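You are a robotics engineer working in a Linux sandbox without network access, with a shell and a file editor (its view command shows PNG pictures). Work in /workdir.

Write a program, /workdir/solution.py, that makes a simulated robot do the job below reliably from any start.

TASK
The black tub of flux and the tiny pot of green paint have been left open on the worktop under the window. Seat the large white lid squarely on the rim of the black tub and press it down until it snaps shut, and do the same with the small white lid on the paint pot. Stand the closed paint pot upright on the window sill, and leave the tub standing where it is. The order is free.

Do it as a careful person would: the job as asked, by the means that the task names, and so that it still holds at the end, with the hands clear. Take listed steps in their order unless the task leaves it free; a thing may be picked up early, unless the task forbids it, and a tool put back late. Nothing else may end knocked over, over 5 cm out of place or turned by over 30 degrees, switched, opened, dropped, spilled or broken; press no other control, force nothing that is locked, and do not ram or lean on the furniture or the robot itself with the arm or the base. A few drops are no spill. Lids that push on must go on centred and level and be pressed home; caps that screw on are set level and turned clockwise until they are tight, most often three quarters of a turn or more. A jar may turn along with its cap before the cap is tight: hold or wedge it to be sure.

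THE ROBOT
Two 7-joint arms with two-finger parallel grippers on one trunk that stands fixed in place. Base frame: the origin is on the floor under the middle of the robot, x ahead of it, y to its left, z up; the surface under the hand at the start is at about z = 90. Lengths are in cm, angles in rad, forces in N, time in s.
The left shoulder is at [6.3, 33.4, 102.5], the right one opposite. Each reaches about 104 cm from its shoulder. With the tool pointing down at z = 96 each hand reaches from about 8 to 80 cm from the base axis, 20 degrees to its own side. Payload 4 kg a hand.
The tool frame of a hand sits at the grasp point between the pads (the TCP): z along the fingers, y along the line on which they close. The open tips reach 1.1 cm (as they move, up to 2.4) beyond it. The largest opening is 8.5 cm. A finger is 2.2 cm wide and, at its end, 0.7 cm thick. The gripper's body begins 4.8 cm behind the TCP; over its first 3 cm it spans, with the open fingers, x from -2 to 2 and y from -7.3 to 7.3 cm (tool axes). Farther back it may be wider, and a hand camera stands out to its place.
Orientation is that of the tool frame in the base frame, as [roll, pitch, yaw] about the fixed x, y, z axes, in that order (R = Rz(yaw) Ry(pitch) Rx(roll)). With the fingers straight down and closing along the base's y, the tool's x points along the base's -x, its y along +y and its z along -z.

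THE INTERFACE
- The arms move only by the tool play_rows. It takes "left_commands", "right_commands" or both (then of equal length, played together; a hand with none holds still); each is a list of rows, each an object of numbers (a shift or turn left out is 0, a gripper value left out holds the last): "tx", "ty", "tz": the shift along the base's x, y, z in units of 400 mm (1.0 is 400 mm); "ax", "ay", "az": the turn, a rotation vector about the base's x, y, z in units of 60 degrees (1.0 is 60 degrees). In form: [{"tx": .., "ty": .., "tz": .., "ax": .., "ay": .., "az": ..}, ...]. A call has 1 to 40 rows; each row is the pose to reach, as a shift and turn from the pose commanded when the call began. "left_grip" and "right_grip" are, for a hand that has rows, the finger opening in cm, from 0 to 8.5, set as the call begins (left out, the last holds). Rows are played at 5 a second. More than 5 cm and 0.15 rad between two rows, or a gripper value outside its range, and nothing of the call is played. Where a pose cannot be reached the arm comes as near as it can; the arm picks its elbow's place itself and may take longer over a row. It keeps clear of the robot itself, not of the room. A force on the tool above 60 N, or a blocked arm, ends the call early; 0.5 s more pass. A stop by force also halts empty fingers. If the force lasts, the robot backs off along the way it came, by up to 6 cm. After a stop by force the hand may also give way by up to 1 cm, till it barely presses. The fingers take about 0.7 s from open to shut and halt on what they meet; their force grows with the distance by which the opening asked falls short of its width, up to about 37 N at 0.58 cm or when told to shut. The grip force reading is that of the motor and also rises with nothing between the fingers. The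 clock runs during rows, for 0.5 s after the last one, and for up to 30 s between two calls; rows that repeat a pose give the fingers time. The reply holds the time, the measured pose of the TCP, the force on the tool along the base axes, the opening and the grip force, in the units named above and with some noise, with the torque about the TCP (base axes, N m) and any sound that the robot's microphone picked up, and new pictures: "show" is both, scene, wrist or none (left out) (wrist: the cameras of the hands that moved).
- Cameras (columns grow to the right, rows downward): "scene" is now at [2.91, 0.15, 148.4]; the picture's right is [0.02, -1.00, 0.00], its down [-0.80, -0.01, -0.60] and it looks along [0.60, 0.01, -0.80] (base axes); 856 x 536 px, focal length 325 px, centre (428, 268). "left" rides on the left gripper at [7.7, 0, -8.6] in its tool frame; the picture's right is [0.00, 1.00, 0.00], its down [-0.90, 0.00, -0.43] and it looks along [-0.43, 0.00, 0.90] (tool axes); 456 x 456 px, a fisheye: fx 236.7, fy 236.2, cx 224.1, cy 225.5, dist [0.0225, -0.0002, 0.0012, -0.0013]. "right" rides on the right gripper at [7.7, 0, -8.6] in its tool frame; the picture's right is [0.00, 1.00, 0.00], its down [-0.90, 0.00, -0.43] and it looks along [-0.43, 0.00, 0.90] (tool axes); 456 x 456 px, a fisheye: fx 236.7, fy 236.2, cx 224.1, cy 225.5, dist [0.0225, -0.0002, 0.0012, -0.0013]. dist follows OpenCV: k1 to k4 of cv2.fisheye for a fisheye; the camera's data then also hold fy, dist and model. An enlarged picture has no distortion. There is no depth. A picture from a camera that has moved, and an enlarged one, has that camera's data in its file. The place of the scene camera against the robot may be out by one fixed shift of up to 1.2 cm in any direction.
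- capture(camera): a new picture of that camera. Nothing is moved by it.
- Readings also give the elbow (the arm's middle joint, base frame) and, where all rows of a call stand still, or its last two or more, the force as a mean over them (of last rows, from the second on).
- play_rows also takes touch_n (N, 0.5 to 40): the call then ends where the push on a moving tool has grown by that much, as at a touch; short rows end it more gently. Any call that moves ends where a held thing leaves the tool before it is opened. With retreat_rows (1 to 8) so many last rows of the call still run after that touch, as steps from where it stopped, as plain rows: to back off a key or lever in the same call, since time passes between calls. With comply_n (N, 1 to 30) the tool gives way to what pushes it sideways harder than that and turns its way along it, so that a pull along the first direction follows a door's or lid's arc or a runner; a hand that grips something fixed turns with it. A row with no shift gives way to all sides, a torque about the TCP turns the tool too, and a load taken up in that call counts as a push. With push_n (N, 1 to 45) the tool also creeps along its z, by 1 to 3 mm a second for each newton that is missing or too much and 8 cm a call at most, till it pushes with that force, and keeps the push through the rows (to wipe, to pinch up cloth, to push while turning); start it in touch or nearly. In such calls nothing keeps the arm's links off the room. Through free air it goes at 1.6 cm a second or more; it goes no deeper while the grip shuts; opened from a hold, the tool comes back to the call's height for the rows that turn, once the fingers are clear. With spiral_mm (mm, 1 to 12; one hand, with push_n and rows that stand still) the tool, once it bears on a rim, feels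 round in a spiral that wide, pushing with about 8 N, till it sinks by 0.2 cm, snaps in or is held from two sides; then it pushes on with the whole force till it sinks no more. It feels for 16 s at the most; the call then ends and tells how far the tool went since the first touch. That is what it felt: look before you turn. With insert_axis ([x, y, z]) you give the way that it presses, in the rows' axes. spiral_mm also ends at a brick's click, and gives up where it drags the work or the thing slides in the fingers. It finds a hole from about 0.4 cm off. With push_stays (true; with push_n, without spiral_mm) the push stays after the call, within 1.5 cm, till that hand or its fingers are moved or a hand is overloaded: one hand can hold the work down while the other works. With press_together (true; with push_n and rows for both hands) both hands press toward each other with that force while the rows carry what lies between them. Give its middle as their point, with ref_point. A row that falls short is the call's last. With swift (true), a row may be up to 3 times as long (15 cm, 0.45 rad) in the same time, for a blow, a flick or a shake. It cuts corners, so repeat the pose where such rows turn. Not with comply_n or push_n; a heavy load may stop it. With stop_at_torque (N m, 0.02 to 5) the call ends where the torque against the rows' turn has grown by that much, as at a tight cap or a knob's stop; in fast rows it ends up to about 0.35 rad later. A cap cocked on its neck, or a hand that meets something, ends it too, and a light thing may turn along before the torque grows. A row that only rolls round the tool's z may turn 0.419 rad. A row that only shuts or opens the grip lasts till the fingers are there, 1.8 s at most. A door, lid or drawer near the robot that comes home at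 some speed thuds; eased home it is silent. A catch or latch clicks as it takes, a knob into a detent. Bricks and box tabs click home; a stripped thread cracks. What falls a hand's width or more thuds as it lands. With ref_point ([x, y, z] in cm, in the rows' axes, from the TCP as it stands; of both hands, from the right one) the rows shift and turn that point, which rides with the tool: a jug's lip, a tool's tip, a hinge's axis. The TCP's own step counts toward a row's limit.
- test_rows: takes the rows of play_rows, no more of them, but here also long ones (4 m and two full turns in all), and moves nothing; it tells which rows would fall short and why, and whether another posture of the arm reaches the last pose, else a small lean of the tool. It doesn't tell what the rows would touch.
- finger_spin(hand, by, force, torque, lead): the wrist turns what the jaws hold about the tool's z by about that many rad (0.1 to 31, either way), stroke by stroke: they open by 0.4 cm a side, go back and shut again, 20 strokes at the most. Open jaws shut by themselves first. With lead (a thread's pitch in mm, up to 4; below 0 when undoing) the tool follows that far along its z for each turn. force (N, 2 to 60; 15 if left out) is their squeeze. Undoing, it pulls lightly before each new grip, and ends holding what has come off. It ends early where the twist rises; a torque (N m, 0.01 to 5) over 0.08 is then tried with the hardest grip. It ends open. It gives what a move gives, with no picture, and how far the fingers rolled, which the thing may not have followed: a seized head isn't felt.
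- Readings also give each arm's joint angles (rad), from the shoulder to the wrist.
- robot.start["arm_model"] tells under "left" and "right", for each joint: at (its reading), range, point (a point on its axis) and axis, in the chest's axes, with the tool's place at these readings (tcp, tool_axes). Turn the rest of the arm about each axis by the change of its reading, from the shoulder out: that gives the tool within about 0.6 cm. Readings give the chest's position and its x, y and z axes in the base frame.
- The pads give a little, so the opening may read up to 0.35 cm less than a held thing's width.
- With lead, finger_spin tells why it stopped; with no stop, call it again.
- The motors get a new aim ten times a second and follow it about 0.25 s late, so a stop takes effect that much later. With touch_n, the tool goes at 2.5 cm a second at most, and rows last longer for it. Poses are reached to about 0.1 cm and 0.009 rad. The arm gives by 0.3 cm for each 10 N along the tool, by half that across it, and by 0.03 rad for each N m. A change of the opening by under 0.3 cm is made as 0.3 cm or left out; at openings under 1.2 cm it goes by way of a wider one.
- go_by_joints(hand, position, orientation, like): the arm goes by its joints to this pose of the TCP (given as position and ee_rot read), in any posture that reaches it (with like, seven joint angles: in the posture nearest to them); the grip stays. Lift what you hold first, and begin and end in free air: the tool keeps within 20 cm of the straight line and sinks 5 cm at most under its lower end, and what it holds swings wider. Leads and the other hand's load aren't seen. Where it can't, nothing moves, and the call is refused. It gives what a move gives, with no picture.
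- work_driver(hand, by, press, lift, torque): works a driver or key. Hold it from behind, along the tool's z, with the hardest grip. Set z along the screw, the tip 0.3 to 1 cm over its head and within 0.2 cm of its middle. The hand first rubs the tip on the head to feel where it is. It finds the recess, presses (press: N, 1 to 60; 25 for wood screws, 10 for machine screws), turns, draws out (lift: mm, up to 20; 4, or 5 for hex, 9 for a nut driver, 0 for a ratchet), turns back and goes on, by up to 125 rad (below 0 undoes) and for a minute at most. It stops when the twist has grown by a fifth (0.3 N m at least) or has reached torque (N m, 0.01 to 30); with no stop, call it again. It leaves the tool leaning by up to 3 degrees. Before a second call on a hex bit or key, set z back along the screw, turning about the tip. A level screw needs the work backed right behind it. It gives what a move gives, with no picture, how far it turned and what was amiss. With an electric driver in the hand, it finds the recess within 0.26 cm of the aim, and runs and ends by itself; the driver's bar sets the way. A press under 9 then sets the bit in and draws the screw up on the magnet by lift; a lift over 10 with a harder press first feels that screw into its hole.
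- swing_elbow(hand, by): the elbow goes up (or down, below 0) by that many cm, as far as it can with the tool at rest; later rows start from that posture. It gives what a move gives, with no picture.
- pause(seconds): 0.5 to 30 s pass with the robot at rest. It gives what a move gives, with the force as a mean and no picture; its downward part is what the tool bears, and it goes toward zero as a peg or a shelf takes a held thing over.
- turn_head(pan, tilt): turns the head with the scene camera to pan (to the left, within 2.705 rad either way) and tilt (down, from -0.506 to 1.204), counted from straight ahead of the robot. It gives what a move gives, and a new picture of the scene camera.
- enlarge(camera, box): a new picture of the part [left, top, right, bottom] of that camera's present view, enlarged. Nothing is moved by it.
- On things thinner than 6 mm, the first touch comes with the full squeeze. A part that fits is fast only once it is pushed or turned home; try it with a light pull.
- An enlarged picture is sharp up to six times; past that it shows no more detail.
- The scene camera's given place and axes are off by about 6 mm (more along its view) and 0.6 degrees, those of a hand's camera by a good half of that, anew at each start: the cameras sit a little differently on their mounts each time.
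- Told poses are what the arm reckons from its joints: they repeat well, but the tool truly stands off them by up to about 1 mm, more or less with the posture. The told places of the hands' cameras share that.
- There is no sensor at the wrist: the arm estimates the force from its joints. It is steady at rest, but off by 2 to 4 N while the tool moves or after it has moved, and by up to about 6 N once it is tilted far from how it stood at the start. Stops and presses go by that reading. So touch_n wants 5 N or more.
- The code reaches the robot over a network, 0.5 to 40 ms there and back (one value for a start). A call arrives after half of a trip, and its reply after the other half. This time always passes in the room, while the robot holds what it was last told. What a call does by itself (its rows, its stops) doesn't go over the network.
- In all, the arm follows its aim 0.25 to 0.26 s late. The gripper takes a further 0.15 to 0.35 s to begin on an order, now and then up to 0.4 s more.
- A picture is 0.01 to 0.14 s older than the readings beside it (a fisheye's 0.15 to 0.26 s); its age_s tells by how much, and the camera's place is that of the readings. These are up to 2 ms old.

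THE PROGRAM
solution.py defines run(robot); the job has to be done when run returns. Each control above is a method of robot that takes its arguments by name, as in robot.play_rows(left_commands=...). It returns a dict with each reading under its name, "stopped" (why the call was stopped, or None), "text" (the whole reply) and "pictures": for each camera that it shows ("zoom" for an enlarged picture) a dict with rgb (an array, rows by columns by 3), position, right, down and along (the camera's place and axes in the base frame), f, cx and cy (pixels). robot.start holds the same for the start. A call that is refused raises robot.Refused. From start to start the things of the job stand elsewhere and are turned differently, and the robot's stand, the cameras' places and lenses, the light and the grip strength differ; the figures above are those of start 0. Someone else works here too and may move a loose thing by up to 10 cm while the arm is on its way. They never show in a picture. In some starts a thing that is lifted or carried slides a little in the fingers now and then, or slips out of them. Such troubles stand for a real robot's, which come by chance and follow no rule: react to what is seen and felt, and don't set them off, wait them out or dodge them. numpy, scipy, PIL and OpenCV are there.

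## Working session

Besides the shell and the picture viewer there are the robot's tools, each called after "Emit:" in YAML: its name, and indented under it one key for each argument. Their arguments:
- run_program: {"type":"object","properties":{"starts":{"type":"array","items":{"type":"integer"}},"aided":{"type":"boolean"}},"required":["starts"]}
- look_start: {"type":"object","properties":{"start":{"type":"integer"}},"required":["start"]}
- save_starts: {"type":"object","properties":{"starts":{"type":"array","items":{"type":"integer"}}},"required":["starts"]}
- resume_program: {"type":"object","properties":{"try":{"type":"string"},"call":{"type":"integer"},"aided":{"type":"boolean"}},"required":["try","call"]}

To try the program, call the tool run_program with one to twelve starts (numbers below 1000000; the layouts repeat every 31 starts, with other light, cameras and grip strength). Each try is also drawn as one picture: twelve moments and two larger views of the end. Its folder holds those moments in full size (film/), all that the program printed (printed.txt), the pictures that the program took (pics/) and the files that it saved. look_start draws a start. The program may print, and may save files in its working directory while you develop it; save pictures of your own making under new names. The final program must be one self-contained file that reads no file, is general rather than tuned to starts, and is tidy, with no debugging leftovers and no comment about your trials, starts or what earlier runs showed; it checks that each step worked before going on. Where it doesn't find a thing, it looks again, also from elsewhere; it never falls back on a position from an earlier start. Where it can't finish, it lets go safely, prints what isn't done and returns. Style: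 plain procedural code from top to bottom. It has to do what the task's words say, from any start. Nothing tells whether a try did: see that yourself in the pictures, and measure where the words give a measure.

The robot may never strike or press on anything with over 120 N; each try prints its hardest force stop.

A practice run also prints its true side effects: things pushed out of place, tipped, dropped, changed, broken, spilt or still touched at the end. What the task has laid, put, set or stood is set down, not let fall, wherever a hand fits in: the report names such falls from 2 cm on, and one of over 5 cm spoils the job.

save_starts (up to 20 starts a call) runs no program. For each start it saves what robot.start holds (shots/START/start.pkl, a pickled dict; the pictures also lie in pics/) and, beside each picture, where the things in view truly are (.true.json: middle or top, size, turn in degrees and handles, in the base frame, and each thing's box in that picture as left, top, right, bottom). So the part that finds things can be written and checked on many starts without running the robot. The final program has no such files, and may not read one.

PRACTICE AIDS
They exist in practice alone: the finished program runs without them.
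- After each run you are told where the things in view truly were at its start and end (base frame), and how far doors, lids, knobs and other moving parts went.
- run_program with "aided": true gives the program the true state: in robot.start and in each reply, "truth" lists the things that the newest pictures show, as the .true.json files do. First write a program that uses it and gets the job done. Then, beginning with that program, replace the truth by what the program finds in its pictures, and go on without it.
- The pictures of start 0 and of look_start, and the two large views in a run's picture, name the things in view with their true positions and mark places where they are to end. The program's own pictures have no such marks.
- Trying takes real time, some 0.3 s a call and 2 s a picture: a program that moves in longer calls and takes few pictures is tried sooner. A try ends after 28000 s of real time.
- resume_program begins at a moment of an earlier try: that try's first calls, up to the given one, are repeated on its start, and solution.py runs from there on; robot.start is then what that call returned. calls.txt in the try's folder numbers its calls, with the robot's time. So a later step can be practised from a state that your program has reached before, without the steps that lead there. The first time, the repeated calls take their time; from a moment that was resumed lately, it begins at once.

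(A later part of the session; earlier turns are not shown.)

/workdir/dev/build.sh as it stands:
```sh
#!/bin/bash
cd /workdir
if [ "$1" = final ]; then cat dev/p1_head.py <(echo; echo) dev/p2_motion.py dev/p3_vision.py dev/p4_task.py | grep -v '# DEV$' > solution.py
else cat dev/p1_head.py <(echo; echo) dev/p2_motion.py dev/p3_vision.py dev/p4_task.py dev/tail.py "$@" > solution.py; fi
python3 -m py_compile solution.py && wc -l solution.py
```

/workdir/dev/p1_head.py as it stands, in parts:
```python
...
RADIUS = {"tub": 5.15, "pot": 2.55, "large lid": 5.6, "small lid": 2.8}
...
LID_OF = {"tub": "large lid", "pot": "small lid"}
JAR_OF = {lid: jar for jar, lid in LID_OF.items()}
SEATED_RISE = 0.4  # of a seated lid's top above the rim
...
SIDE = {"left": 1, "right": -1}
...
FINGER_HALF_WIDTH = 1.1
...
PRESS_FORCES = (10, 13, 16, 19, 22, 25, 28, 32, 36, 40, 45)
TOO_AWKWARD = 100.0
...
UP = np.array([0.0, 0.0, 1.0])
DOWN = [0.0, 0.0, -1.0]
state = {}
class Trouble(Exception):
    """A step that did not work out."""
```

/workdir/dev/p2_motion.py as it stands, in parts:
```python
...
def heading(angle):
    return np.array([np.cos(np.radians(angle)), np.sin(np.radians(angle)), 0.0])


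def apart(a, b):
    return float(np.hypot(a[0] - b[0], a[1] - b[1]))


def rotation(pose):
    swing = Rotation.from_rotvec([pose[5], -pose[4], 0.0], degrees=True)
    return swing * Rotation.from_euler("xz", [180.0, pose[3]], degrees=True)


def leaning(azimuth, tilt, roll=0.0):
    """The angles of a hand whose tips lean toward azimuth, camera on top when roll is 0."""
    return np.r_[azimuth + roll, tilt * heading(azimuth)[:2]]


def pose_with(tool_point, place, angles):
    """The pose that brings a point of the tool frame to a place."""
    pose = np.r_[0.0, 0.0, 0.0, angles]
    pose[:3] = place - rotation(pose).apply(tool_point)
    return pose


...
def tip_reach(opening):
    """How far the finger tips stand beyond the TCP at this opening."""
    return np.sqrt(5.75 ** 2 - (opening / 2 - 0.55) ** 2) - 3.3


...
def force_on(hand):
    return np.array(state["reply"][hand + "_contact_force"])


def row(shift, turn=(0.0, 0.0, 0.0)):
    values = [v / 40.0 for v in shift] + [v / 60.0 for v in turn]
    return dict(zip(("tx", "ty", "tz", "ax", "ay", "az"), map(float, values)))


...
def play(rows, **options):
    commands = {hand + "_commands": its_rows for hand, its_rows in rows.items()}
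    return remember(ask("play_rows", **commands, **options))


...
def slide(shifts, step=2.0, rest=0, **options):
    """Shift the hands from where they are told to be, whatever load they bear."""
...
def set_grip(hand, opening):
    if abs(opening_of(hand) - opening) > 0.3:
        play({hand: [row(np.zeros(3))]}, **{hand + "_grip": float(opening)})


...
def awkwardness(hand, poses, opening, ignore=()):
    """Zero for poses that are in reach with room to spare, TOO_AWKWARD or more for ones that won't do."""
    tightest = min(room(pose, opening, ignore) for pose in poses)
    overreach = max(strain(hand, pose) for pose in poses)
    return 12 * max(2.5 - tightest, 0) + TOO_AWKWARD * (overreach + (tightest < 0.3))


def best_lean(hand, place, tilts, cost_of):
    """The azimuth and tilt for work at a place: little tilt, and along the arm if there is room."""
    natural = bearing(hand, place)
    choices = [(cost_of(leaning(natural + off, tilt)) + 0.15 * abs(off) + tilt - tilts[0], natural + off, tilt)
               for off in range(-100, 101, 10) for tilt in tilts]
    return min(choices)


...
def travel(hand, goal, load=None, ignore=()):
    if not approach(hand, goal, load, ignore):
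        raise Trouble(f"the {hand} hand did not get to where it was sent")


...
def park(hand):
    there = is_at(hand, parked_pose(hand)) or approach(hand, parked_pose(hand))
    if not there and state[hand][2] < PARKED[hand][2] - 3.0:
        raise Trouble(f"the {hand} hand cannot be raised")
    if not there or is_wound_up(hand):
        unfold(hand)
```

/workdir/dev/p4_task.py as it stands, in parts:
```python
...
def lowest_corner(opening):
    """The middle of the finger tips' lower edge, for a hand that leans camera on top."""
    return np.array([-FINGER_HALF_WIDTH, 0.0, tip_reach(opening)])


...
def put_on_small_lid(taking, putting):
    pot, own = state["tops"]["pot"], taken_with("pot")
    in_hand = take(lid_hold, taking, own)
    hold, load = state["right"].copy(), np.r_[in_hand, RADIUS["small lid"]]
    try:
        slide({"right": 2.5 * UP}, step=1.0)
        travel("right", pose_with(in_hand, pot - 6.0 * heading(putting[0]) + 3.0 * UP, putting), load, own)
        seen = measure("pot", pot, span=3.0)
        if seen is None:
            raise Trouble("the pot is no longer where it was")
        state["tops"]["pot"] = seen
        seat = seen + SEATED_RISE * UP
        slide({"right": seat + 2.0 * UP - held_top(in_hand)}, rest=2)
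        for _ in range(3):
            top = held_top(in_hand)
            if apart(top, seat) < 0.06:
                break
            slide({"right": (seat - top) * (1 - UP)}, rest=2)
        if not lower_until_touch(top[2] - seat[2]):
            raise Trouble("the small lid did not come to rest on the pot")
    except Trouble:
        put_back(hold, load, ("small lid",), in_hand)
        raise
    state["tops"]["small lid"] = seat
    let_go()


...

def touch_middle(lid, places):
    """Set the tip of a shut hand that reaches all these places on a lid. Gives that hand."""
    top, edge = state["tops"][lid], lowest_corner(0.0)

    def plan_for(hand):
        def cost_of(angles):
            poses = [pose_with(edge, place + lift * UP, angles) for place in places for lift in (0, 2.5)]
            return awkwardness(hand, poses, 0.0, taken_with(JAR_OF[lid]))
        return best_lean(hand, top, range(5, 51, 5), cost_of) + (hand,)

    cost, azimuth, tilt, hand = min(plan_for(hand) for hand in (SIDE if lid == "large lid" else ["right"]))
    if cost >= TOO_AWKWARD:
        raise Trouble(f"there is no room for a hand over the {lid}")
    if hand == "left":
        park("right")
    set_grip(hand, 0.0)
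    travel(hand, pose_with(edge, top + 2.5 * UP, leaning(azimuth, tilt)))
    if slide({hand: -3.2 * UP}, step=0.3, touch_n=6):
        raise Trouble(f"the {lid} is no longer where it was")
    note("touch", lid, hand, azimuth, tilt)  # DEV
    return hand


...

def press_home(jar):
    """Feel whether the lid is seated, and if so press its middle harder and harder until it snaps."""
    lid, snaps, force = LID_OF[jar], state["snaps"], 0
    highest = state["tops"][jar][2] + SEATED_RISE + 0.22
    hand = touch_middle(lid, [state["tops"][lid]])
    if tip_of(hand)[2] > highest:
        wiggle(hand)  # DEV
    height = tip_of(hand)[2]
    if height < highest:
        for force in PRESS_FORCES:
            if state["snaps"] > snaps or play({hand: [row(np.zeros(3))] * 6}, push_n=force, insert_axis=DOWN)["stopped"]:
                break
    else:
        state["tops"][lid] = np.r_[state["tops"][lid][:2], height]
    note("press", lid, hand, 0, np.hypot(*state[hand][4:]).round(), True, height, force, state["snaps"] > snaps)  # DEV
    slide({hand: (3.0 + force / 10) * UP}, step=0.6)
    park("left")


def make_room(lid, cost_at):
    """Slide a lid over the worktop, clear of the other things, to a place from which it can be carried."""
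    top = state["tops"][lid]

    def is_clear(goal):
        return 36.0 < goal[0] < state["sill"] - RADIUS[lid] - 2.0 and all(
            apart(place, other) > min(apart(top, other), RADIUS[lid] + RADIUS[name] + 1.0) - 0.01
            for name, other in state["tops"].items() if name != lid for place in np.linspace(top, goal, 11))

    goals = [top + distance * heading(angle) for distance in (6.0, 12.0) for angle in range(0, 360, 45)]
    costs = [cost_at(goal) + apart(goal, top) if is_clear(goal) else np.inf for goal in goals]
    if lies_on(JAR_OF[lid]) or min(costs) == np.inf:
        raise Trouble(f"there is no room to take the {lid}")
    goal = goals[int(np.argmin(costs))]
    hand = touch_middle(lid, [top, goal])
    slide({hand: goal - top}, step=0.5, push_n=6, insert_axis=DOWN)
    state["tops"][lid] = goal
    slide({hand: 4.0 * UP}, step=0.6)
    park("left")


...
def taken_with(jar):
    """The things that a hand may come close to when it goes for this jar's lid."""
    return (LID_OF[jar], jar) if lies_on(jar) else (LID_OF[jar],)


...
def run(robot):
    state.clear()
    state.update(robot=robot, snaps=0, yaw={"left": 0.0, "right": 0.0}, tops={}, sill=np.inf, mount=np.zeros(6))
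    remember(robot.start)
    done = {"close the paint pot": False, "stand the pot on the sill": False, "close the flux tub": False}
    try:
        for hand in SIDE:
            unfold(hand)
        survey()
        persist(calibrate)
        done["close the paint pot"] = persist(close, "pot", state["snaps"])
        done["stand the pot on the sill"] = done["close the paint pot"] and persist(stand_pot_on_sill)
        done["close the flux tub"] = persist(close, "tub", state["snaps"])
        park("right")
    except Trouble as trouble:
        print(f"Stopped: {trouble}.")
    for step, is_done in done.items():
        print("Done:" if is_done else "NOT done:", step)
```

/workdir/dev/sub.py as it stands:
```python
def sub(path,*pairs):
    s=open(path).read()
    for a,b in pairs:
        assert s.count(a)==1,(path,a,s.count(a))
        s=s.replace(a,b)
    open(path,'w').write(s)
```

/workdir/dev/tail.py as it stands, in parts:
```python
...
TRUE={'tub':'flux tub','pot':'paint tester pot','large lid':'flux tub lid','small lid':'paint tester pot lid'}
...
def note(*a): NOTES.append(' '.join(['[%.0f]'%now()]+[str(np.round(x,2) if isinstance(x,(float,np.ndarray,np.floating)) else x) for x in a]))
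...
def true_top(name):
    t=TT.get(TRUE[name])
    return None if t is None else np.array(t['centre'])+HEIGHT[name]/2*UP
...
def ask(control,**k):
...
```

```bash
cd /workdir; cat dev/tail.py dev/x_ride.py dev/stats.py dev/sub.py dev/showlog.py
```

```text
# ---- dev tail
import pickle, time
TRUE={'tub':'flux tub','pot':'paint tester pot','large lid':'flux tub lid','small lid':'paint tester pot lid'}
LOG=[]; TT={}; JO=[]
def now(): return state['reply']['t']
NOTES=[]; np.set_printoptions(linewidth=250,suppress=True)
def note(*a): NOTES.append(' '.join(['[%.0f]'%now()]+[str(np.round(x,2) if isinstance(x,(float,np.ndarray,np.floating)) else x) for x in a]))
def upd(r):
    for t in r.get('truth') or []:
        o=TT.get(t['name'])
        if o and 'centre' in t and t['name'] not in (TRUE['large lid'],TRUE['small lid']) and np.linalg.norm(np.subtract(o['centre'],t['centre']))>0.25 and t.get('foot_top_z',[99])[0]<90.1: note('TRUTH MOVED',t['name'],o['centre'],t['centre'],t['tilt'])
        TT[t['name']]=t
def true_top(name):
    t=TT.get(TRUE[name])
    return None if t is None else np.array(t['centre'])+HEIGHT[name]/2*UP
_ask=ask
def ask(control,**k):
    r=_ask(control,**k); upd(r)
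    for cam,pic in (r.get('pictures') or {}).items():
        LOG.append(dict(kind=control,name=None,pic=pic,truth=dict(TT),left=state['left'].copy(),right=state['right'].copy(),mount=state['mount'].copy(),t=now()))
    if control=='go_by_joints' and now()>12: note('UNFOLD',k['hand'],state['reply'][k['hand']+'_joint angles'])
    if control in('play_rows','go_by_joints'):
        if now()>12: JO.append(r['left_joint angles']+r['right_joint angles'])
        known=('t:','left_','right_','chest','head','left joints','right joints')
        ex=[l for l in r['text'].split('\n') if not l.startswith(known) and 'changed by as much as was asked' not in l and 'touch' not in l]
        if ex: note([e[:150] for e in ex],np.round(state['right'],1))
    return r
SC=[]
_me=match_edge
def match_edge(*a):
    r=_me(*a); SC.append(r[0]); return r
_measure=measure
def measure(name,near,**k):
    SC.clear(); r=_measure(name,near,**k); t=true_top(name)
    LOG[-1].update(kind='held' if k.get('held') else 'part' if 'least' in k else 'zoom',name=name,near=near,seen=r)
    note('measure',name,k,'score',max(SC),'seen',r,'-near',None if r is None else r-near,*(() if t is None else ('ERR',t if r is None else r-t,'tilt',TT[TRUE[name]]['tilt'])))
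    return r
_spot=spot
def spot(pic,name,centre,*a):
    r=_spot(pic,name,centre,*a)
    LOG[-1].update(name=name,near=centre)
    if r[0]>0.35: note('spot',name,r[0],r[1],'true',true_top(name))
    return r
_pl=put_on_large_lid
def put_on_large_lid(*a):
    note('pinch plan',(0,)+a); return _pl(*a)
_ph=plan_holds
def plan_holds(*a):
    p=_ph(*a); note('holds',None if p[0]==np.inf else round(p[0]),[(round(x[0]),round(np.hypot(x[1],x[2]))) for x in p[1:]]); return p
_carry=carry
def carry(pinch,top,step=2.0):
    _carry(pinch,top,step); t=true_top('large lid')
    if t is not None and (step<2): note('carry',top,'true-believed',t-between_hands()-pinch['top'],'true lid-tub',t-true_top('tub'),'tilt',TT[TRUE['large lid']]['tilt'])
_cal=calibrate
def calibrate():
    r=_cal(); note('mount',state['mount']); return r
_fs=free_spot_on_sill
def free_spot_on_sill():
    r=_fs(); note('sill spot',r,'edge',state['sill'],'true',TT.get('garden window sill',{}).get('top')); return r
_run=run
def run(robot):
    upd(robot.start)
    try: _run(robot); note('joints',np.min(JO,0),np.max(JO,0))
    finally: pickle.dump(LOG,open('log.pkl','wb')); open('notes.txt','w').write('\n'.join(NOTES)+'\n')
_db=draw_back
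def draw_back():
    note('DRAW BACK'); _db()
_m2=measure; INJ=set(); MODE='spiral'
def measure(name,near,**k):
    r=_m2(name,near,**k)
    if r is not None and k.get('span')==3.0 and name not in INJ:
        INJ.add(name); ang=(state['robot'].start['left_position'][0]*1e3+state['robot'].start['right_position'][1]*777+(name=='tub')*100)%360
        note('INJECT',name,ang); r=r+(0.55 if name=='tub' else 0.4)*heading(ang)
    return r
def rel(name):
    ask('capture',camera='scene')
    return name,true_top(LID_OF[name])-true_top(name),'tilt',TT[TRUE[LID_OF[name]]]['tilt'],'jar',true_top(name),TT[TRUE[name]]['tilt']
def wiggle(hand):
    jar='tub' if tip_of(hand)[2]>100 else 'pot'
    note('WIG before',tip_of(hand),force_on(hand),*rel(jar))
    r=play({hand:[row(np.zeros(3))]*3},push_n=9,spiral_mm=7,insert_axis=DOWN)
    note('WIG after',tip_of(hand),force_on(hand),*rel(jar),r['stopped'])
def stand_pot_on_sill(): return True
import sys,re,glob,numpy as np,collections
J=[]; S=collections.defaultdict(list); ERR=collections.defaultdict(list)
for d in sorted(sum([glob.glob('runs/'+p) for p in sys.argv[1:]],[])):
    try: L=open(d+'/notes.txt').read().split('\n')
    except: print(d,'no notes'); continue
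    out=[]
    for l in L:
        m=re.match(r'\[\d+\] measure (.*?) (\{.*\}) score (\S+) seen (.*)',l)
        if m:
            key=m[1]+' '+m[2]
            if m[4].startswith('None'): out.append('MISS %s %s'%(m[1],m[3])); continue
            S[key].append(float(m[3]))
            e=re.search(r'ERR \[(.*?)\]',l)
            if e: ERR[key].append([float(x) for x in e[1].split()])
        elif ' press ' in l:
            p=l.split(); out.append('%s:%s t%s h%s F%s%s'%(p[2][0],p[4][0],p[6],p[8],p[9],'' if p[10]=='True' else ' NOSNAP'))
        elif 'pinch plan' in l:
            p=re.findall(r'-?\d[\d.]*',l.replace('np.float64',''))[1:]; out.append('pinch(%.0f,%s,%s)'%(float(p[0]),p[1],p[2]))
        elif 'carry' in l and '101.5 ]' in l and 'lid-tub' in l: out.append('seat'+l.split('lid-tub')[1])
        elif 'out of reach' in l: out+=['REACH'] if out[-1:]!=['REACH'] else []
        elif 'UNFOLD' in l: out.append('UNFOLD')
        elif 'holds None' in l: out.append('NOHOLD')
        elif 'left the tool' in l: out.append('SLIP'+l.split()[0])
        elif '] joints' in l: J.append([float(x) for x in re.findall(r'-?\d[\d.]*',l)[1:]])
        elif "['" in l and 'heard: snap' not in l or 'TRUTH MOVED' in l and 'flux' not in l: out.append('\n     '+l[:200]+'\n    ')
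    print(d[5:],' | '.join(out))
np.set_printoptions(linewidth=200)
if J: print('joints min',np.min(J,0)[:14]); print('joints max',np.max(J,0)[14:])
for k in S:
    e=np.array(ERR[k]) if ERR[k] else np.zeros((1,3))
    print('%-42s n=%3d score min %.2f med %.2f  err mean %s rms %s max %s'%(k,len(S[k]),min(S[k]),np.median(S[k]),e.mean(0).round(2),np.sqrt((e**2).mean(0)).round(2),abs(e).max(0).round(2)))
def sub(path,*pairs):
    s=open(path).read()
    for a,b in pairs:
        assert s.count(a)==1,(path,a,s.count(a))
        s=s.replace(a,b)
    open(path,'w').write(s)
import pickle,sys,numpy as np,cv2
from PIL import Image
out=sys.argv[1]; kinds=sys.argv[2].split(','); W=int(sys.argv[3]); cols=int(sys.argv[4])
ims=[]
for d in sys.argv[5:]:
    for e in pickle.load(open(d+'/log.pkl','rb')):
        if e['kind'] in kinds or kinds==['all']:
            im=np.ascontiguousarray(e['pic']['rgb']).astype(np.uint8)
            h=int(im.shape[0]*W/im.shape[1]); im=cv2.resize(im,(W,h),interpolation=cv2.INTER_AREA)
            cv2.putText(im,'%s %s %s'%(d.split('start')[-1],e['kind'],e['name']),(3,14),0,0.45,(255,0,0),1)
            ims.append(im)
H=max(i.shape[0] for i in ims); rows=(len(ims)+cols-1)//cols
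M=np.zeros((rows*H,cols*W,3),np.uint8)
for i,im in enumerate(ims): M[i//cols*H:i//cols*H+im.shape[0],i%cols*W:i%cols*W+W]=im
Image.fromarray(M).save(out); print(M.shape,len(ims))
```

```bash
cd /workdir; grep -h "WIG before\|INJECT" runs/024_*/notes.txt | cut -c1-190 | head -30; ls runs | tail -8
```

```text
[66] INJECT pot 358.05
[81] WIG before [ 81.49 -17.81  96.1 ] [-1.1 -1.4  1.5] pot [ 0.4 -0.1  0.9] tilt 15 jar [ 80.9 -17.6  95.2] 0
[157] INJECT tub 98.05
[195] WIG before [ 73.69   1.99 101.93] [-2.3 -1.7  1.3] tub [-0.1  0.4  0.8] tilt 6 jar [ 73.7   1.8 101.2] 0
[258] WIG before [ 74.63   1.38 101.98] [-1.  -2.9  1. ] tub [0.  0.5 0.8] tilt 6 jar [ 74.7   1.4 101.2] 0
[321] WIG before [ 76.01   1.25 101.96] [-0.7 -1.7  1.4] tub [0.  0.5 0.8] tilt 6 jar [ 75.9   1.  101.2] 0
[412] WIG before [ 78.11   2.19 102.04] [-0.8 -1.1  0.8] tub [0.7 1.3 0.9] tilt 9 jar [ 77.3   1.1 101.2] 0
[490] WIG before [ 78.09   4.17 102.06] [-0.5 -3.4  0. ] tub [0.6 1.5 0.8] tilt 9 jar [ 77.5   2.9 101.2] 0
[563] WIG before [ 78.79   2.84 102.03] [-0.4 -2.6  0.9] tub [1.5 0.6 0.9] tilt 9 jar [ 77.4   2.3 101.2] 0
[651] WIG before [ 79.62   2.37 102.03] [-1.  -2.2 -0.9] tub [1.5 0.4 0.9] tilt 9 jar [ 78.2   2.2 101.2] 0
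[69] INJECT pot 149.83
[85] WIG before [70.48 -7.21 96.22] [-0.1 -0.7  1.3] pot [-0.5  0.4  0.9] tilt 17 jar [70.9 -7.5 95.2] 0
[139] WIG before [71.64 -7.79 96.17] [ 0.4 -0.4  2.5] pot [-0.3  0.4  0.9] tilt 15 jar [71.9 -8.  95.2] 0
[196] INJECT tub 249.83
[239] WIG before [ 75.82  16.41 101.84] [-0.6 -0.3  2.3] tub [-0.2 -0.4  0.7] tilt 5 jar [ 75.9  16.7 101.2] 0
[322] WIG before [ 77.2   16.12 101.85] [0.8 0.1 3. ] tub [ 0.1 -0.3  0.7] tilt 5 jar [ 76.9  16.5 101.2] 0
[68] INJECT pot 331.06
[84] WIG before [ 66.32 -13.92  96.12] [ 0.6 -0.8  4. ] pot [ 0.5 -0.4  0.9] tilt 17 jar [ 65.8 -13.4  95.2] 0
[136] WIG before [ 64.91 -13.34  96.17] [-0.6 -0.4  2.7] pot [ 0.7 -0.5  0.9] tilt 19 jar [ 64.2 -12.8  95.2] 0
[548] INJECT tub 71.06
[62] INJECT pot 221.33
[77] WIG before [ 48.6  -14.76  96.19] [-0.6 -0.1  1.4] pot [-0.2 -0.2  0.9] tilt 11 jar [ 48.9 -14.4  95.2] 0
[156] INJECT tub 321.33
022_start134
023_start125
023_start126
023_start21
024_start200
024_start201
024_start203
024_start205
```

```bash
cd /workdir; cp dev/p4_task.py dev/p4_task.bak; cat > /tmp/e.py <<'EOF'
from sub import sub
p='dev/p4_task.py'
s=open(p).read()
a=s.index('def touch_middle'); b=s.index('def make_room')
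new='''def bring_finger(lid, places, tip_for):
    """Bring the tip of a shut hand that reaches all these places over the first of them. Gives that hand."""
    def plan_for(hand):
        def cost_of(angles):
            poses = [pose_with(tip_for(angles), place + lift * UP, angles) for place in places for lift in (0, 2.5)]
            return awkwardness(hand, poses, 0.0, taken_with(JAR_OF[lid]))
        return best_lean(hand, places[0], range(5, 51, 5), cost_of) + (hand,)

    cost, azimuth, tilt, hand = min(plan_for(hand) for hand in (SIDE if lid == "large lid" else ["right"]))
    if cost >= TOO_AWKWARD:
        raise Trouble(f"there is no room for a hand over the {lid}")
    if hand == "left":
        park("right")
    set_grip(hand, 0.0)
    angles = leaning(azimuth, tilt)
    travel(hand, pose_with(tip_for(angles), places[0] + 2.5 * UP, angles))
    note("finger", lid, hand, azimuth, tilt)  # DEV
    return hand


def touch_middle(lid, places):
    """Set a finger tip on the middle of a lid. Gives the hand, and the height at which it touched."""
    edge = lowest_corner(0.0)
    hand = bring_finger(lid, places, lambda angles: edge)
    if slide({hand: -3.2 * UP}, step=0.3, touch_n=6):
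        raise Trouble(f"the {lid} is no longer where it was")
    return hand, state[hand][2] + rotation(state[hand]).apply(edge)[2]


def press_home(jar):
    """Feel whether the lid is seated, and if so press its middle harder and harder until it snaps."""
    lid, snaps, force = LID_OF[jar], state["snaps"], 0
    hand, height = touch_middle(lid, [state["tops"][lid]])
    seated = height < state["tops"][jar][2] + SEATED_RISE + 0.22
    if seated:
        for force in PRESS_FORCES:
            if state["snaps"] > snaps or play({hand: [row(np.zeros(3))] * 6}, push_n=force, insert_axis=DOWN)["stopped"]:
                break
    else:
        state["tops"][lid] = np.r_[state["tops"][lid][:2], height]
    note("press", lid, hand, 0, np.hypot(*state[hand][4:]).round(), True, height, force, state["snaps"] > snaps)  # DEV
    slide({hand: (3.0 + force / 10) * UP}, step=0.6)
    park("left")
    return seated


def nudge(jar):
    """Push a lid that rides on the rim sideways, from the side that overhangs, so that it drops into its seat."""
    lid, middle = LID_OF[jar], state["tops"][jar]
    off = apart(state["tops"][lid], middle)
    outward = (state["tops"][lid] - middle) * (1 - UP) / max(off, 1e-6)
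    start, end = (middle + (RADIUS[lid] + beyond) * outward - 0.4 * UP for beyond in (off + 0.8, -0.3))

    def leading_corner(angles):
        corners = [[x * FINGER_HALF_WIDTH, y * 0.7, tip_reach(0.0)] for x in (-1, 1) for y in (-1, 1)]
        return corners[np.argmin(rotation(np.r_[0, 0, 0, angles]).apply(corners) @ (outward + 0.3 * UP))]

    hand = bring_finger(lid, [start, end], leading_corner)
    if slide({hand: -2.5 * UP}, step=0.4, touch_n=6):
        slide({hand: end - start}, step=0.15, rest=2)
        slide({hand: 0.8 * outward})
    slide({hand: 4.0 * UP})
    park("left")


'''
s=s[:a]+new+s[b:]
open(p,'w').write(s)
sub(p,('''    hand = touch_middle(lid, [top, goal])''','''    hand, _ = touch_middle(lid, [top, goal])'''),
('''        press_home(jar)
    if state["snaps"] > snaps:''','''        if not press_home(jar):
            nudge(jar)
            return False
    if state["snaps"] > snaps:'''))
sub('dev/tail.py',("and 'touch' not in l]","and 'touch' not in l and 'stops so far' not in l]"))
EOF
PYTHONPATH=dev python3 /tmp/e.py
cat > dev/x_ride.py <<'EOF'
_m2=measure; INJ=set()
def measure(name,near,**k):
    r=_m2(name,near,**k)
    if r is not None and k.get('span')==3.0 and name not in INJ:
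        INJ.add(name); h=state['robot'].start['left_position'][0]*1e3+state['robot'].start['right_position'][1]*777
        ang=(h+(name=='tub')*100)%360; size=0.28+0.3*((h*0.37+(name=='tub')*0.5)%1)
        note('INJECT',name,ang,size); state['true '+name]=r.copy(); r=r+size*heading(ang)*(2 if name=='tub' and size<0.3 else 1)
    return r
def rel(name):
    ask('capture',camera='scene')
    return name,true_top(LID_OF[name])-true_top(name),'tilt',TT[TRUE[LID_OF[name]]]['tilt'],'jar',true_top(name),TT[TRUE[name]]['tilt']
_ps=put_on_small_lid
def put_on_small_lid(*a):
    _ps(*a)
    if 'true pot' in state: state['tops']['pot']=state.pop('true pot')
_pl2=put_on_large_lid
def put_on_large_lid(*a):
    _pl2(*a)
    if 'true tub' in state: state['tops']['tub']=state.pop('true tub')
_nu=nudge
def nudge(jar):
    note('NUDGE before',*rel(jar),'believed',state['tops'][LID_OF[jar]]-state['tops'][jar]); _nu(jar); note('NUDGE after',*rel(jar))
def stand_pot_on_sill(): return True
EOF
dev/build.sh dev/x_ride.py
```

```text
1179 solution.py
```

Emit:
run_program:
  starts: [200,201,203,205,8,26]
  aided: true

```text
start 200: the program ran to its end; ended at 368 s after 262 calls; force stops 0; side effects: none; picture: runs/025_start200/film.png
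truly, at the start (base frame, cm): flux tub middle [73.9, 1.7, 95.6], turned 28.0 degrees; paint tester pot middle [80.9, -17.6, 92.6], turned -2.0 degrees; garden window sill top [93.0, -2.5, 99.6], turned -90.0 degrees; flux tub lid middle [56.0, 20.0, 90.6], turned -90.0 degrees; paint tester pot lid middle [56.0, -27.0, 90.6], turned -90.0 degrees
truly, at the end (base frame, cm): flux tub middle [73.8, 1.8, 95.6], turned 28.0 degrees; paint tester pot middle [80.7, -17.6, 92.6], turned -2.0 degrees; garden window sill top [93.0, -2.5, 99.6], turned -90.0 degrees; mug middle [44.4, 61.7, 94.5], turned 110.0 degrees
Trying again: there is no room for a hand over the small lid.
Trying again: there is no room for a hand over the small lid.
Trying again: there is no room for a hand over the small lid.
Trying again: there is no room for a hand over the small lid.
Trying again: there is no room for a hand over the small lid.
Trying again: the small lid is no longer where it was.
Trying again: there is no room for a hand over the small lid.
Trying again: there is no room for a hand over the small lid.
Trying again: there is no room for a hand over the small lid.
NOT done: close the paint pot
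NOT done: stand the pot on the sill
Done: close the flux tub

start 201: the program ran to its end; ended at 465 s after 286 calls; force stops 0; side effects: none; picture: runs/025_start201/film.png
truly, at the start (base frame, cm): flux tub middle [76.3, 16.4, 95.6], turned 1.0 degrees; paint tester pot middle [70.9, -7.5, 92.6], turned 45.0 degrees; garden window sill top [93.0, -2.5, 99.6], turned -90.0 degrees; flux tub lid middle [56.0, 20.0, 90.6], turned -90.0 degrees; paint tester pot lid middle [56.0, -27.0, 90.6], turned -90.0 degrees
truly, at the end (base frame, cm): flux tub middle [76.3, 16.4, 95.6], turned 1.0 degrees; paint tester pot middle [71.1, -7.5, 92.6], turned 45.0 degrees; garden window sill top [93.0, -2.5, 99.6], turned -90.0 degrees; mug middle [44.4, 61.7, 94.5], turned 110.0 degrees
Trying again: the small lid is no longer where it was.
Trying again: the small lid is no longer where it was.
Trying again: the small lid is no longer where it was.
Trying again: the small lid is no longer where it was.
Trying again: the large lid is no longer where it was.
Trying again: the large lid is no longer where it was.
Trying again: the large lid is no longer where it was.
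Trying again: the large lid is no longer where it was.
Trying again: the large lid is no longer where it was.
Trying again: the large lid is no longer where it was.
Trying again: the large lid is no longer where it was.
Trying again: the large lid is no longer where it was.
Done: close the paint pot
Done: stand the pot on the sill
NOT done: close the flux tub

start 203: the program ran to its end; ended at 316 s after 196 calls; force stops 0; side effects: none; picture: runs/025_start203/film.png
truly, at the start (base frame, cm): flux tub middle [53.4, 5.9, 95.6], turned -2.0 degrees; paint tester pot middle [65.8, -13.4, 92.6], turned -165.0 degrees; garden window sill top [88.0, -2.5, 99.6], turned -90.0 degrees; flux tub lid middle [51.0, 20.0, 90.6], turned -90.0 degrees; paint tester pot lid middle [51.0, -27.0, 90.6], turned -90.0 degrees
truly, at the end (base frame, cm): flux tub middle [53.1, 5.6, 95.6], turned -1.0 degrees; paint tester pot middle [65.5, -13.2, 92.6], turned -164.0 degrees; garden window sill top [88.0, -2.5, 99.6], turned -90.0 degrees; mug middle [39.4, 61.7, 94.5], turned 110.0 degrees; paint tester pot lid middle [65.5, -13.2, 94.9], turned -79.0 degrees; wipes box middle [87.8, 44.0, 107.1], turned -90.0 degrees; crumpled rag middle [89.1, 46.8, 117.4]; masking tape middle [87.8, -41.0, 101.9], turned -90.0 degrees
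Trying again: the large lid is no longer between the hands.
Done: close the paint pot
Done: stand the pot on the sill
Done: close the flux tub

start 205: the program ran to its end; ended at 293 s after 216 calls; force stops 0; side effects: none; picture: runs/025_start205/film.png
truly, at the start (base frame, cm): flux tub middle [70.9, -7.2, 95.6], turned -118.0 degrees; paint tester pot middle [48.9, -14.4, 92.6], turned 44.0 degrees; garden window sill top [88.0, -2.5, 99.6], turned -90.0 degrees; flux tub lid middle [51.0, 20.0, 90.6], turned -90.0 degrees; paint tester pot lid middle [51.0, -27.0, 90.6], turned -90.0 degrees
truly, at the end (base frame, cm): flux tub middle [70.8, -7.0, 95.6], turned -117.0 degrees; paint tester pot middle [49.0, -14.3, 92.6], turned 44.0 degrees; garden window sill top [88.0, -2.5, 99.6], turned -90.0 degrees; mug middle [39.4, 61.7, 94.5], turned 110.0 degrees; paint tester pot lid middle [49.0, -14.3, 94.9], turned -74.0 degrees; wipes box middle [87.8, 44.0, 107.1], turned -90.0 degrees; crumpled rag middle [89.1, 46.8, 117.4]; masking tape middle [87.8, -41.0, 101.9], turned -90.0 degrees
Trying again: the small lid is no longer where it was.
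Trying again: the small lid is no longer where it was.
Trying again: the small lid is no longer where it was.
Trying again: the small lid is no longer where it was.
Trying again: the small lid is no longer where it was.
Done: close the paint pot
Done: stand the pot on the sill
Done: close the flux tub

start 8: the program ran to its end; ended at 534 s after 373 calls; force stops 0; side effects: none; picture: runs/025_start8/film.png
truly, at the start (base frame, cm): flux tub middle [78.5, 16.2, 95.6], turned 66.0 degrees; paint tester pot middle [76.6, -2.6, 92.6], turned 93.0 degrees; garden window sill top [93.0, -2.5, 99.6], turned -90.0 degrees; flux tub lid middle [56.0, 20.0, 90.6], turned -90.0 degrees; paint tester pot lid middle [56.0, -27.0, 90.6], turned -90.0 degrees
truly, at the end (base frame, cm): flux tub middle [79.1, 16.2, 95.6], turned 65.0 degrees; paint tester pot middle [77.1, -3.0, 92.6], turned 95.0 degrees; garden window sill top [93.0, -2.5, 99.6], turned -90.0 degrees; mug middle [44.4, 61.7, 94.5], turned 110.0 degrees
Trying again: the right hand was stopped: stopped in row 10 (right hand): the held thing left the tool; the commanded pose is now the measured one.
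Trying again: the small lid is no longer where it was.
Trying again: the small lid is no longer where it was.
Trying again: the large lid is no longer where it was.
Trying again: the large lid is no longer where it was.
NOT done: close the paint pot
NOT done: stand the pot on the sill
Done: close the flux tub

start 26: the program ran to its end; ended at 364 s after 274 calls; force stops 0; side effects: none; picture: runs/025_start26/film.png
truly, at the start (base frame, cm): flux tub middle [80.7, -6.2, 95.6], turned -52.0 degrees; paint tester pot middle [75.3, -26.4, 92.6], turned -70.0 degrees; garden window sill top [93.0, 2.5, 99.6], turned -90.0 degrees; paint tester pot lid middle [56.0, -22.0, 90.6], turned -90.0 degrees; flux tub lid middle [56.0, 25.0, 90.6], turned -90.0 degrees
truly, at the end (base frame, cm): flux tub middle [80.4, -6.1, 95.6], turned -52.0 degrees; paint tester pot middle [75.3, -25.7, 92.6], turned -69.0 degrees; garden window sill top [93.0, 2.5, 99.6], turned -90.0 degrees; mug middle [44.4, 66.7, 94.5], turned 110.0 degrees; paint tester pot lid middle [75.3, -25.7, 94.9], turned -96.0 degrees
Trying again: the small lid is no longer where it was.
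Trying again: the small lid is no longer where it was.
Trying again: the small lid is no longer where it was.
Trying again: the small lid is no longer where it was.
Trying again: the small lid is no longer where it was.
Trying again: the small lid is no longer where it was.
Trying again: the small lid is no longer where it was.
Trying again: the large lid is no longer where it was.
Trying again: the large lid is no longer where it was.
Trying again: the large lid is no longer where it was.
Trying again: the large lid is no longer where it was.
Done: close the paint pot
Done: stand the pot on the sill
Done: close the flux tub
```

```bash
cd /workdir; for s in 201 205 26; do echo == $s; grep -h "NUDGE\|INJECT\|press \|DRAW\|finger" runs/025_start$s/notes.txt | cut -c1-150 | head -34; done
```

```text
== 201
[69] INJECT pot 149.83 0.35
[82] finger small lid right 22.06 15
[84] press small lid right 0 15.0 True 96.1 0 False
[86] NUDGE before pot [-0.4  0.1  0.9] tilt 15 jar [70.9 -7.5 95.2] 0 believed [-0.53  0.13  0.9 ]
[88] finger small lid right 23.9 5
[95] NUDGE after pot [ 0.  -0.1  0.4] tilt 0 jar [71.1 -7.5 95.2] 0
[104] finger small lid right 21.66 15
[106] DRAW BACK
[116] finger small lid right 21.65 15
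[119] DRAW BACK
[128] finger small lid right 21.65 15
[131] DRAW BACK
[140] finger small lid right 21.66 15
[143] DRAW BACK
[152] finger small lid right 21.67 15
[160] press small lid right 0 16.0 True 95.58 19 True
[210] INJECT tub 249.83 0.5
[249] finger large lid left -13.98 20
[252] press large lid left 0 20.0 True 101.92 0 False
[258] NUDGE before tub [-0.4 -0.4  0.8] tilt 7 jar [ 76.2  16.3 101.2] 0 believed [-0.3  -0.27  0.72]
[265] finger large lid left -18.39 15
[275] NUDGE after tub [0.  0.  0.4] tilt 0 jar [ 76.3  16.4 101.2] 0
[292] finger large lid left -13.75 25
[295] DRAW BACK
[316] finger large lid left -13.75 25
[319] DRAW BACK
[341] finger large lid left -13.75 25
[344] DRAW BACK
[364] finger large lid left -13.75 25
[367] DRAW BACK
[387] finger large lid left -13.74 25
[390] DRAW BACK
[411] finger large lid left -13.75 25
[413] DRAW BACK
== 205
[62] INJECT pot 221.33 0.43
[75] finger small lid right 23.75 5
[77] press small lid right 0 5.0 True 96.26 0 False
[78] NUDGE before pot [-0.3 -0.3  0.9] tilt 14 jar [ 48.9 -14.4  95.2] 0 believed [-0.4  -0.37  1.06]
[81] finger small lid right 22.14 5
[87] NUDGE after pot [0.  0.  0.4] tilt 0 jar [ 49.  -14.3  95.2] 0
[95] finger small lid right 24.08 5
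[98] DRAW BACK
[108] finger small lid right 24.06 5
[110] DRAW BACK
[119] finger small lid right 24.05 5
[122] DRAW BACK
[131] finger small lid right 24.09 5
[134] DRAW BACK
[143] finger small lid right 24.05 5
[146] DRAW BACK
[155] finger small lid right 24.01 5
[168] press small lid right 0 5.0 True 95.59 28 True
[222] INJECT tub 321.33 0.58
[247] finger large lid right 21.89 20
[250] press large lid right 0 20.0 True 101.95 0 False
[252] NUDGE before tub [ 0.3 -0.3  0.7] tilt 6 jar [ 70.6  -7.2 101.2] 0 believed [-0.09 -0.29  0.75]
[254] finger large lid right 17.58 10
[261] NUDGE after tub [0.1 0.2 0.4] tilt 0 jar [ 70.7  -7.  101.2] 0
[269] finger large lid right 22.34 20
[286] press large lid right 0 21.0 True 101.6 36 True
== 26
[64] INJECT pot 232.33 0.39
[79] finger small lid right 5.48 15
[81] press small lid right 0 15.0 True 96.17 0 False
[83] NUDGE before pot [ 0.  -0.4  0.9] tilt 14 jar [ 75.3 -26.4  95.2] 0 believed [-0.01 -0.52  0.97]
[85] finger small lid right 2.51 10
[92] NUDGE after pot [0.  0.1 0.4] tilt 0 jar [ 75.4 -25.7  95.2] 0
[100] finger small lid right 6.45 15
[102] DRAW BACK
[111] finger small lid right 6.46 15
[114] DRAW BACK
[123] finger small lid right 6.48 15
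[126] DRAW BACK
[135] finger small lid right 6.47 15
[137] DRAW BACK
[146] finger small lid right 6.49 15
[149] DRAW BACK
[158] finger small lid right 6.47 15
[161] DRAW BACK
[172] finger small lid right 6.46 15
[174] DRAW BACK
[183] finger small lid right 6.45 15
[195] press small lid right 0 16.0 True 95.62 25 True
[252] INJECT tub 332.33 0.54
[278] finger large lid right 20.05 35
[281] press large lid right 0 35.0 True 101.98 0 False
[282] NUDGE before tub [ 0.5 -0.1  0.8] tilt 6 jar [ 80.5  -6.2 101.2] 0 believed [ 0.09 -0.08  0.78]
[285] finger large lid right 16.25 40
[291] NUDGE after tub [0.  0.  0.4] tilt 0 jar [ 80.4  -6.1 101.2] 0
[300] finger large lid right 20.27 35
[302] DRAW BACK
[311] finger large lid right 20.27 35
[314] DRAW BACK
[324] finger large lid right 20.26 35
[326] DRAW BACK
```

```bash
cd /workdir; for s in 200 203 8; do echo == $s; grep -h "NUDGE\|INJECT\|press \|left the tool" runs/025_start$s/notes.txt | cut -c1-150 | awk '!s[$2 $3 $4 $5 $6 $7 $8]++' | head -24; done; grep -A12 "INJECT tub" runs/025_start203/notes.txt | cut -c1-220
```

```text
== 200
[68] INJECT pot 358.05 0.54
[84] press small lid right 0 25.0 True 96.13 0 False
[86] NUDGE before pot [0.8 0.  0.9] tilt 19 jar [ 80.9 -17.6  95.2] 0 believed [ 0.98 -0.07  0.93]
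[100] NUDGE before pot [ 0.7 -0.1  0.9] tilt 19 jar [ 80.9 -17.6  95.2] 0 believed [ 0.92 -0.09  0.96]
[165] NUDGE before pot [ 0.6 -0.1  0.9] tilt 17 jar [ 80.8 -17.6  95.2] 0 believed [ 0.6  -0.18  0.95]
[240] INJECT tub 98.05 0.39
[275] press large lid left 0 25.0 True 101.87 0 False
[281] NUDGE before tub [-0.2  0.3  0.7] tilt 5 jar [ 73.8   1.8 101.2] 0 believed [-0.29  0.29  0.67]
[297] NUDGE after tub [ 0.3 -0.3  0.8] tilt 6 jar [ 73.8   1.8 101.2] 0
[321] NUDGE before tub [ 0.3 -0.3  0.8] tilt 6 jar [ 73.8   1.8 101.2] 0 believed [ 0.1  -0.13  0.71]
[334] NUDGE after tub [0.  0.  0.4] tilt 0 jar [ 73.8   1.8 101.2] 0
[360] press large lid left 0 27.0 True 101.55 28 True
== 203
[66] INJECT pot 331.06 0.43
[81] press small lid right 0 5.0 True 96.12 0 False
[83] NUDGE before pot [ 0.6 -0.3  0.9] tilt 18 jar [ 65.8 -13.4  95.2] 0 believed [ 0.68 -0.34  0.92]
[92] NUDGE after pot [0.  0.  0.4] tilt 0 jar [ 65.5 -13.2  95.2] 0
[261] INJECT tub 71.06 0.58
[309] press large lid left 0 6.0 True 101.58 32 True
== 8
[65] ['stopped in row 10 (right hand): the held thing left the tool; the commanded pose is now the measured one'] [ 55.4 -27.1 101.    7.5  24.9   3.1
[88] INJECT pot 126.6 0.47
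[102] press small lid right 0 26.0 True 96.19 0 False
[104] NUDGE before pot [-0.4  0.6  0.9] tilt 18 jar [76.6 -2.6 95.2] 0 believed [-0.43  0.62  0.99]
[113] NUDGE after pot [-6.6  3.2 -4. ] tilt 179 jar [77.  -3.1 95.2] 0
[162] press small lid right 0 28.0 True 95.49 32 False
[388] INJECT tub 226.6 0.32
[429] press large lid left 0 25.0 True 101.84 0 False
[434] NUDGE before tub [-0.4 -0.2  0.7] tilt 6 jar [ 78.3  16.2 101.2] 0 believed [-0.39 -0.    0.64]
[450] NUDGE after tub [0.1 0.  0.4] tilt 0 jar [ 79.   16.2 101.2] 0
[527] press large lid left 0 27.0 True 101.52 28 True
[261] INJECT tub 71.06 0.58
[266] carry [ 53.5    6.37 103.  ] true-believed [0.01 0.08 0.04] true lid-tub [0.1 0.5 1.8] tilt 0
[270] carry [ 53.5    6.37 101.5 ] true-believed [-0.07  0.13  0.31] true lid-tub [0.1 0.6 0.9] tilt 6
[270] TRUTH MOVED flux tub [53.4, 5.9, 95.6] [53.2, 5.4, 96.0] 5
[271] TRUTH MOVED flux tub [53.2, 5.4, 96.0] [53.1, 5.6, 95.6] 0
[284] spot large lid 0.89 [ 52.97   5.57 101.6 ] true [ 53.1   5.6 101.6]
[284] measure large lid {'span': 1.0} score 0.92 seen [ 53.02   5.54 101.6 ] -near [ 0.05 -0.03  0.  ] ERR [-0.08 -0.06  0.  ] tilt 0
[294] finger large lid left -30.81 5
[307] ['heard: snap'] [ 46.  -44.  114.    0.2  15.   -0. ]
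[309] press large lid left 0 6.0 True 101.58 32 True
[316] joints [-1.59 -0.22 -2.11  0.79 -2.44 -1.77 -1.98 -0.63 -0.05 -0.74  0.5  -0.12  0.23 -2.96] [ 0.21  0.87 -0.03  2.35  0.56  1.76  2.74  1.64  0.9   0.86  2.2   0.5   1.68  1.27]
```

```bash
cd /workdir; python3 dev/stats.py '025_*' '024_*' '023_*' '021_*' '020_*' '019_*' | grep "n=" | cut -c1-200; grep -h "held" runs/02[015]_*/notes.txt | grep -o "\-near \[.*" | awk '{print}' | head -20
```

```text
tub {'span': 1.0}                          n= 79 score min 0.68 med 0.96  err mean [ 0.04 -0.03  0.  ] rms [0.18 0.18 0.  ] max [0.51 0.58 0.  ]
pot {'span': 1.0}                          n= 85 score min 0.83 med 0.94  err mean [ 0.04 -0.04  0.  ] rms [0.17 0.18 0.  ] max [0.51 0.57 0.  ]
small lid {'span': 1.0}                    n=224 score min 0.85 med 0.92  err mean [ 0.02 -0.04 -0.01] rms [0.18 0.16 0.32] max [1.98 1.37 2.2 ]
small lid {}                               n= 87 score min 0.76 med 0.90  err mean [-0.01 -0.04 -0.1 ] rms [0.26 0.18 0.37] max [1.96 1.39 2.2 ]
pot {'span': 3.0}                          n= 49 score min 0.86 med 0.92  err mean [-0.01 -0.03  0.  ] rms [0.06 0.08 0.  ] max [0.12 0.27 0.  ]
small lid {'held': True}                   n=179 score min 0.79 med 0.93  err mean [-0.03 -0.02 -0.06] rms [0.12 0.1  0.17] max [0.38 0.33 0.49]
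large lid {'span': 1.0}                    n=109 score min 0.86 med 0.96  err mean [ 0.01 -0.04  0.  ] rms [0.09 0.11 0.19] max [0.28 0.34 0.5 ]
large lid {'least': 0.3}                   n= 12 score min 0.34 med 0.46  err mean [ 0.05 -0.1   0.  ] rms [0.11 0.12 0.  ] max [0.33 0.23 0.  ]
tub {'span': 3.0, 'least': 0.4}            n= 40 score min 0.61 med 0.70  err mean [ 0.02 -0.05  0.  ] rms [0.07 0.09 0.  ] max [0.25 0.2  0.  ]
large lid {'least': 0.22}                  n= 36 score min 0.37 med 0.48  err mean [-0.02 -0.22 -0.02] rms [0.27 0.42 0.07] max [1.04 1.09 0.3 ]
-near [-0.05  0.03 -0.02] ERR [ 0.03  0.07 -0.02] tilt 0
-near [-0.05  0.04 -0.04] ERR [ 0.01  0.02 -0.05] tilt 0
-near [-0.02 -0.06 -0.18] ERR [ 0.04  0.01 -0.04] tilt 1
-near [-0.03 -0.05 -0.18] ERR [-0.01  0.07 -0.11] tilt 0
-near [ 0.08 -0.05  0.16] ERR [ 0.14 -0.05  0.19] tilt 0
-near [ 0.05 -0.07  0.12] ERR [ 0.1  -0.1   0.11] tilt 0
-near [-0.03 -0.03  0.1 ] ERR [ 0.05 -0.14  0.2 ] tilt 0
-near [-0.    0.    0.05] ERR [ 0.06 -0.09  0.14] tilt 0
-near [-0.12  0.02 -0.25] ERR [-0.03  0.03 -0.22] tilt 1
-near [-0.11  0.06 -0.22] ERR [-0.03  0.11 -0.18] tilt 1
-near [0.01 0.05 0.  ] ERR [0.06 0.13 0.04] tilt 0
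-near [ 0.01  0.06 -0.07] ERR [ 0.04  0.12 -0.04] tilt 0
-near [ 0.05 -0.03  0.06] ERR [-0.02 -0.06  0.04] tilt 0
-near [ 0.05 -0.02  0.04] ERR [-0.02 -0.07 -0.02] tilt 0
-near [ 0.04 -0.04 -0.02] ERR [-0.09 -0.05  0.03] tilt 1
-near [ 0.04 -0.05 -0.07] ERR [-0.09 -0.05  0.02] tilt 1
-near [-0.08  0.03 -0.14] ERR [ 0.02  0.04 -0.14] tilt 0
-near [0.03 0.03 0.04] ERR [ 0.16  0.08 -0.  ] tilt 0
-near [0.03 0.04 0.02] ERR [ 0.14  0.1  -0.02] tilt 0
-near [ 0.02  0.06 -0.  ] ERR [ 0.13  0.1  -0.02] tilt 0
```

```bash
cd /workdir; cat > /tmp/e.py <<'EOF'
from sub import sub
p='dev/p4_task.py'
s=open(p).read()
a=s.index('def nudge'); b=s.index('def make_room')
new='''def nudge_large_lid():
    """Push a lid that rides on the tub's rim sideways, from the side that overhangs, so that it drops into its seat."""
    lid, tub = state["tops"]["large lid"], state["tops"]["tub"]
    outward = heading(np.degrees(np.arctan2(lid[1] - tub[1], lid[0] - tub[0])))
    start, end = (tub + (RADIUS["large lid"] + beyond) * outward - 0.1 * UP for beyond in (apart(lid, tub) + 1.1, -0.1))

    def leading_corner(angles):
        corners = [[x * FINGER_HALF_WIDTH, y * 0.7, tip_reach(0.0) - 0.3] for x in (-1, 1) for y in (-1, 1)]
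        return corners[np.argmin(rotation(np.r_[0, 0, 0, angles]).apply(corners) @ (outward + 0.3 * UP))]

    hand = bring_finger("large lid", [start, end], leading_corner)
    if slide({hand: -2.5 * UP}, step=0.4, touch_n=6):
        slide({hand: end - start}, step=0.12, rest=2)
        slide({hand: 1.0 * outward}, step=0.12)
    slide({hand: 4.0 * UP})
    park("left")


'''
s=s[:a]+new+s[b:]
open(p,'w').write(s)
sub(p,('''        if not press_home(jar):
            nudge(jar)
            return False
''','''        if not press_home(jar) and jar == "tub" and state["nudges"] < 3:
            state["nudges"] += 1
            nudge_large_lid()
            return False
'''),
('''    if slide({hand: -3.2 * UP}, step=0.3, touch_n=6):''','''    if slide({hand: -4.0 * UP}, step=0.3, touch_n=6):'''),
('''state.update(robot=robot, snaps=0, yaw''','''state.update(robot=robot, snaps=0, nudges=0, yaw'''),
('''        if not lower_until_touch(top[2] - seat[2]):
            raise Trouble("the small lid did not come to rest on the pot")
''','''        feel_for_seat(top[2] - seat[2])
'''),
('''def put_on_small_lid(''','''def feel_for_seat(gap):
    """Lower the held lid by this gap; while it lands on the rim instead, lift it and try a little to the side."""
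    above, snaps = state["right"][:3].copy(), state["snaps"]
    asides = [0.27 * heading(angle) for angle in (0, 180, 60, 240, 120, 300)]
    for aside in [0.0] + asides + [0.0]:
        if state["right"][2] < above[2] - 0.1:
            slide({"right": (above[2] - state["right"][2]) * UP}, step=0.5)
            slide({"right": above + aside - state["right"][:3]}, rest=2)
        if not lower_until_touch(gap):
            raise Trouble("the small lid did not come to rest on the pot")
        note("HOP", aside, "short by", gap - above[2] + state["right"][2], force_on("right"))  # DEV
        if above[2] - state["right"][2] > gap - 0.4 or state["snaps"] > snaps:
            break


def put_on_small_lid('''))
sub('dev/x_ride.py',('''_nu=nudge
def nudge(jar):
    note('NUDGE before',*rel(jar),'believed',state['tops'][LID_OF[jar]]-state['tops'][jar]); _nu(jar); note''','''_lt=lower_until_touch
def lower_until_touch(gap):
    r=_lt(gap); note('TOUCH',*rel('pot'),'kin',state['right'][2]+rotation(state['right']).apply(IH[-1])[2]-95.6); return r
IH=[]; _tk=take
def take(*a):
    IH.append(_tk(*a)); return IH[-1]
_nu=nudge_large_lid
def nudge_large_lid(jar='tub'):
    note('NUDGE before',*rel(jar),'believed',state['tops'][LID_OF[jar]]-state['tops'][jar]); _nu(); note'''),
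("size=0.28+0.3*","size=0.2+0.25*"),("r=r+size*heading(ang)*(2 if name=='tub' and size<0.3 else 1)","r=r+size*heading(ang)*(1.7 if name=='tub' else 1)"))
EOF
PYTHONPATH=dev python3 /tmp/e.py; dev/build.sh dev/x_ride.py
```

```text
1199 solution.py
```

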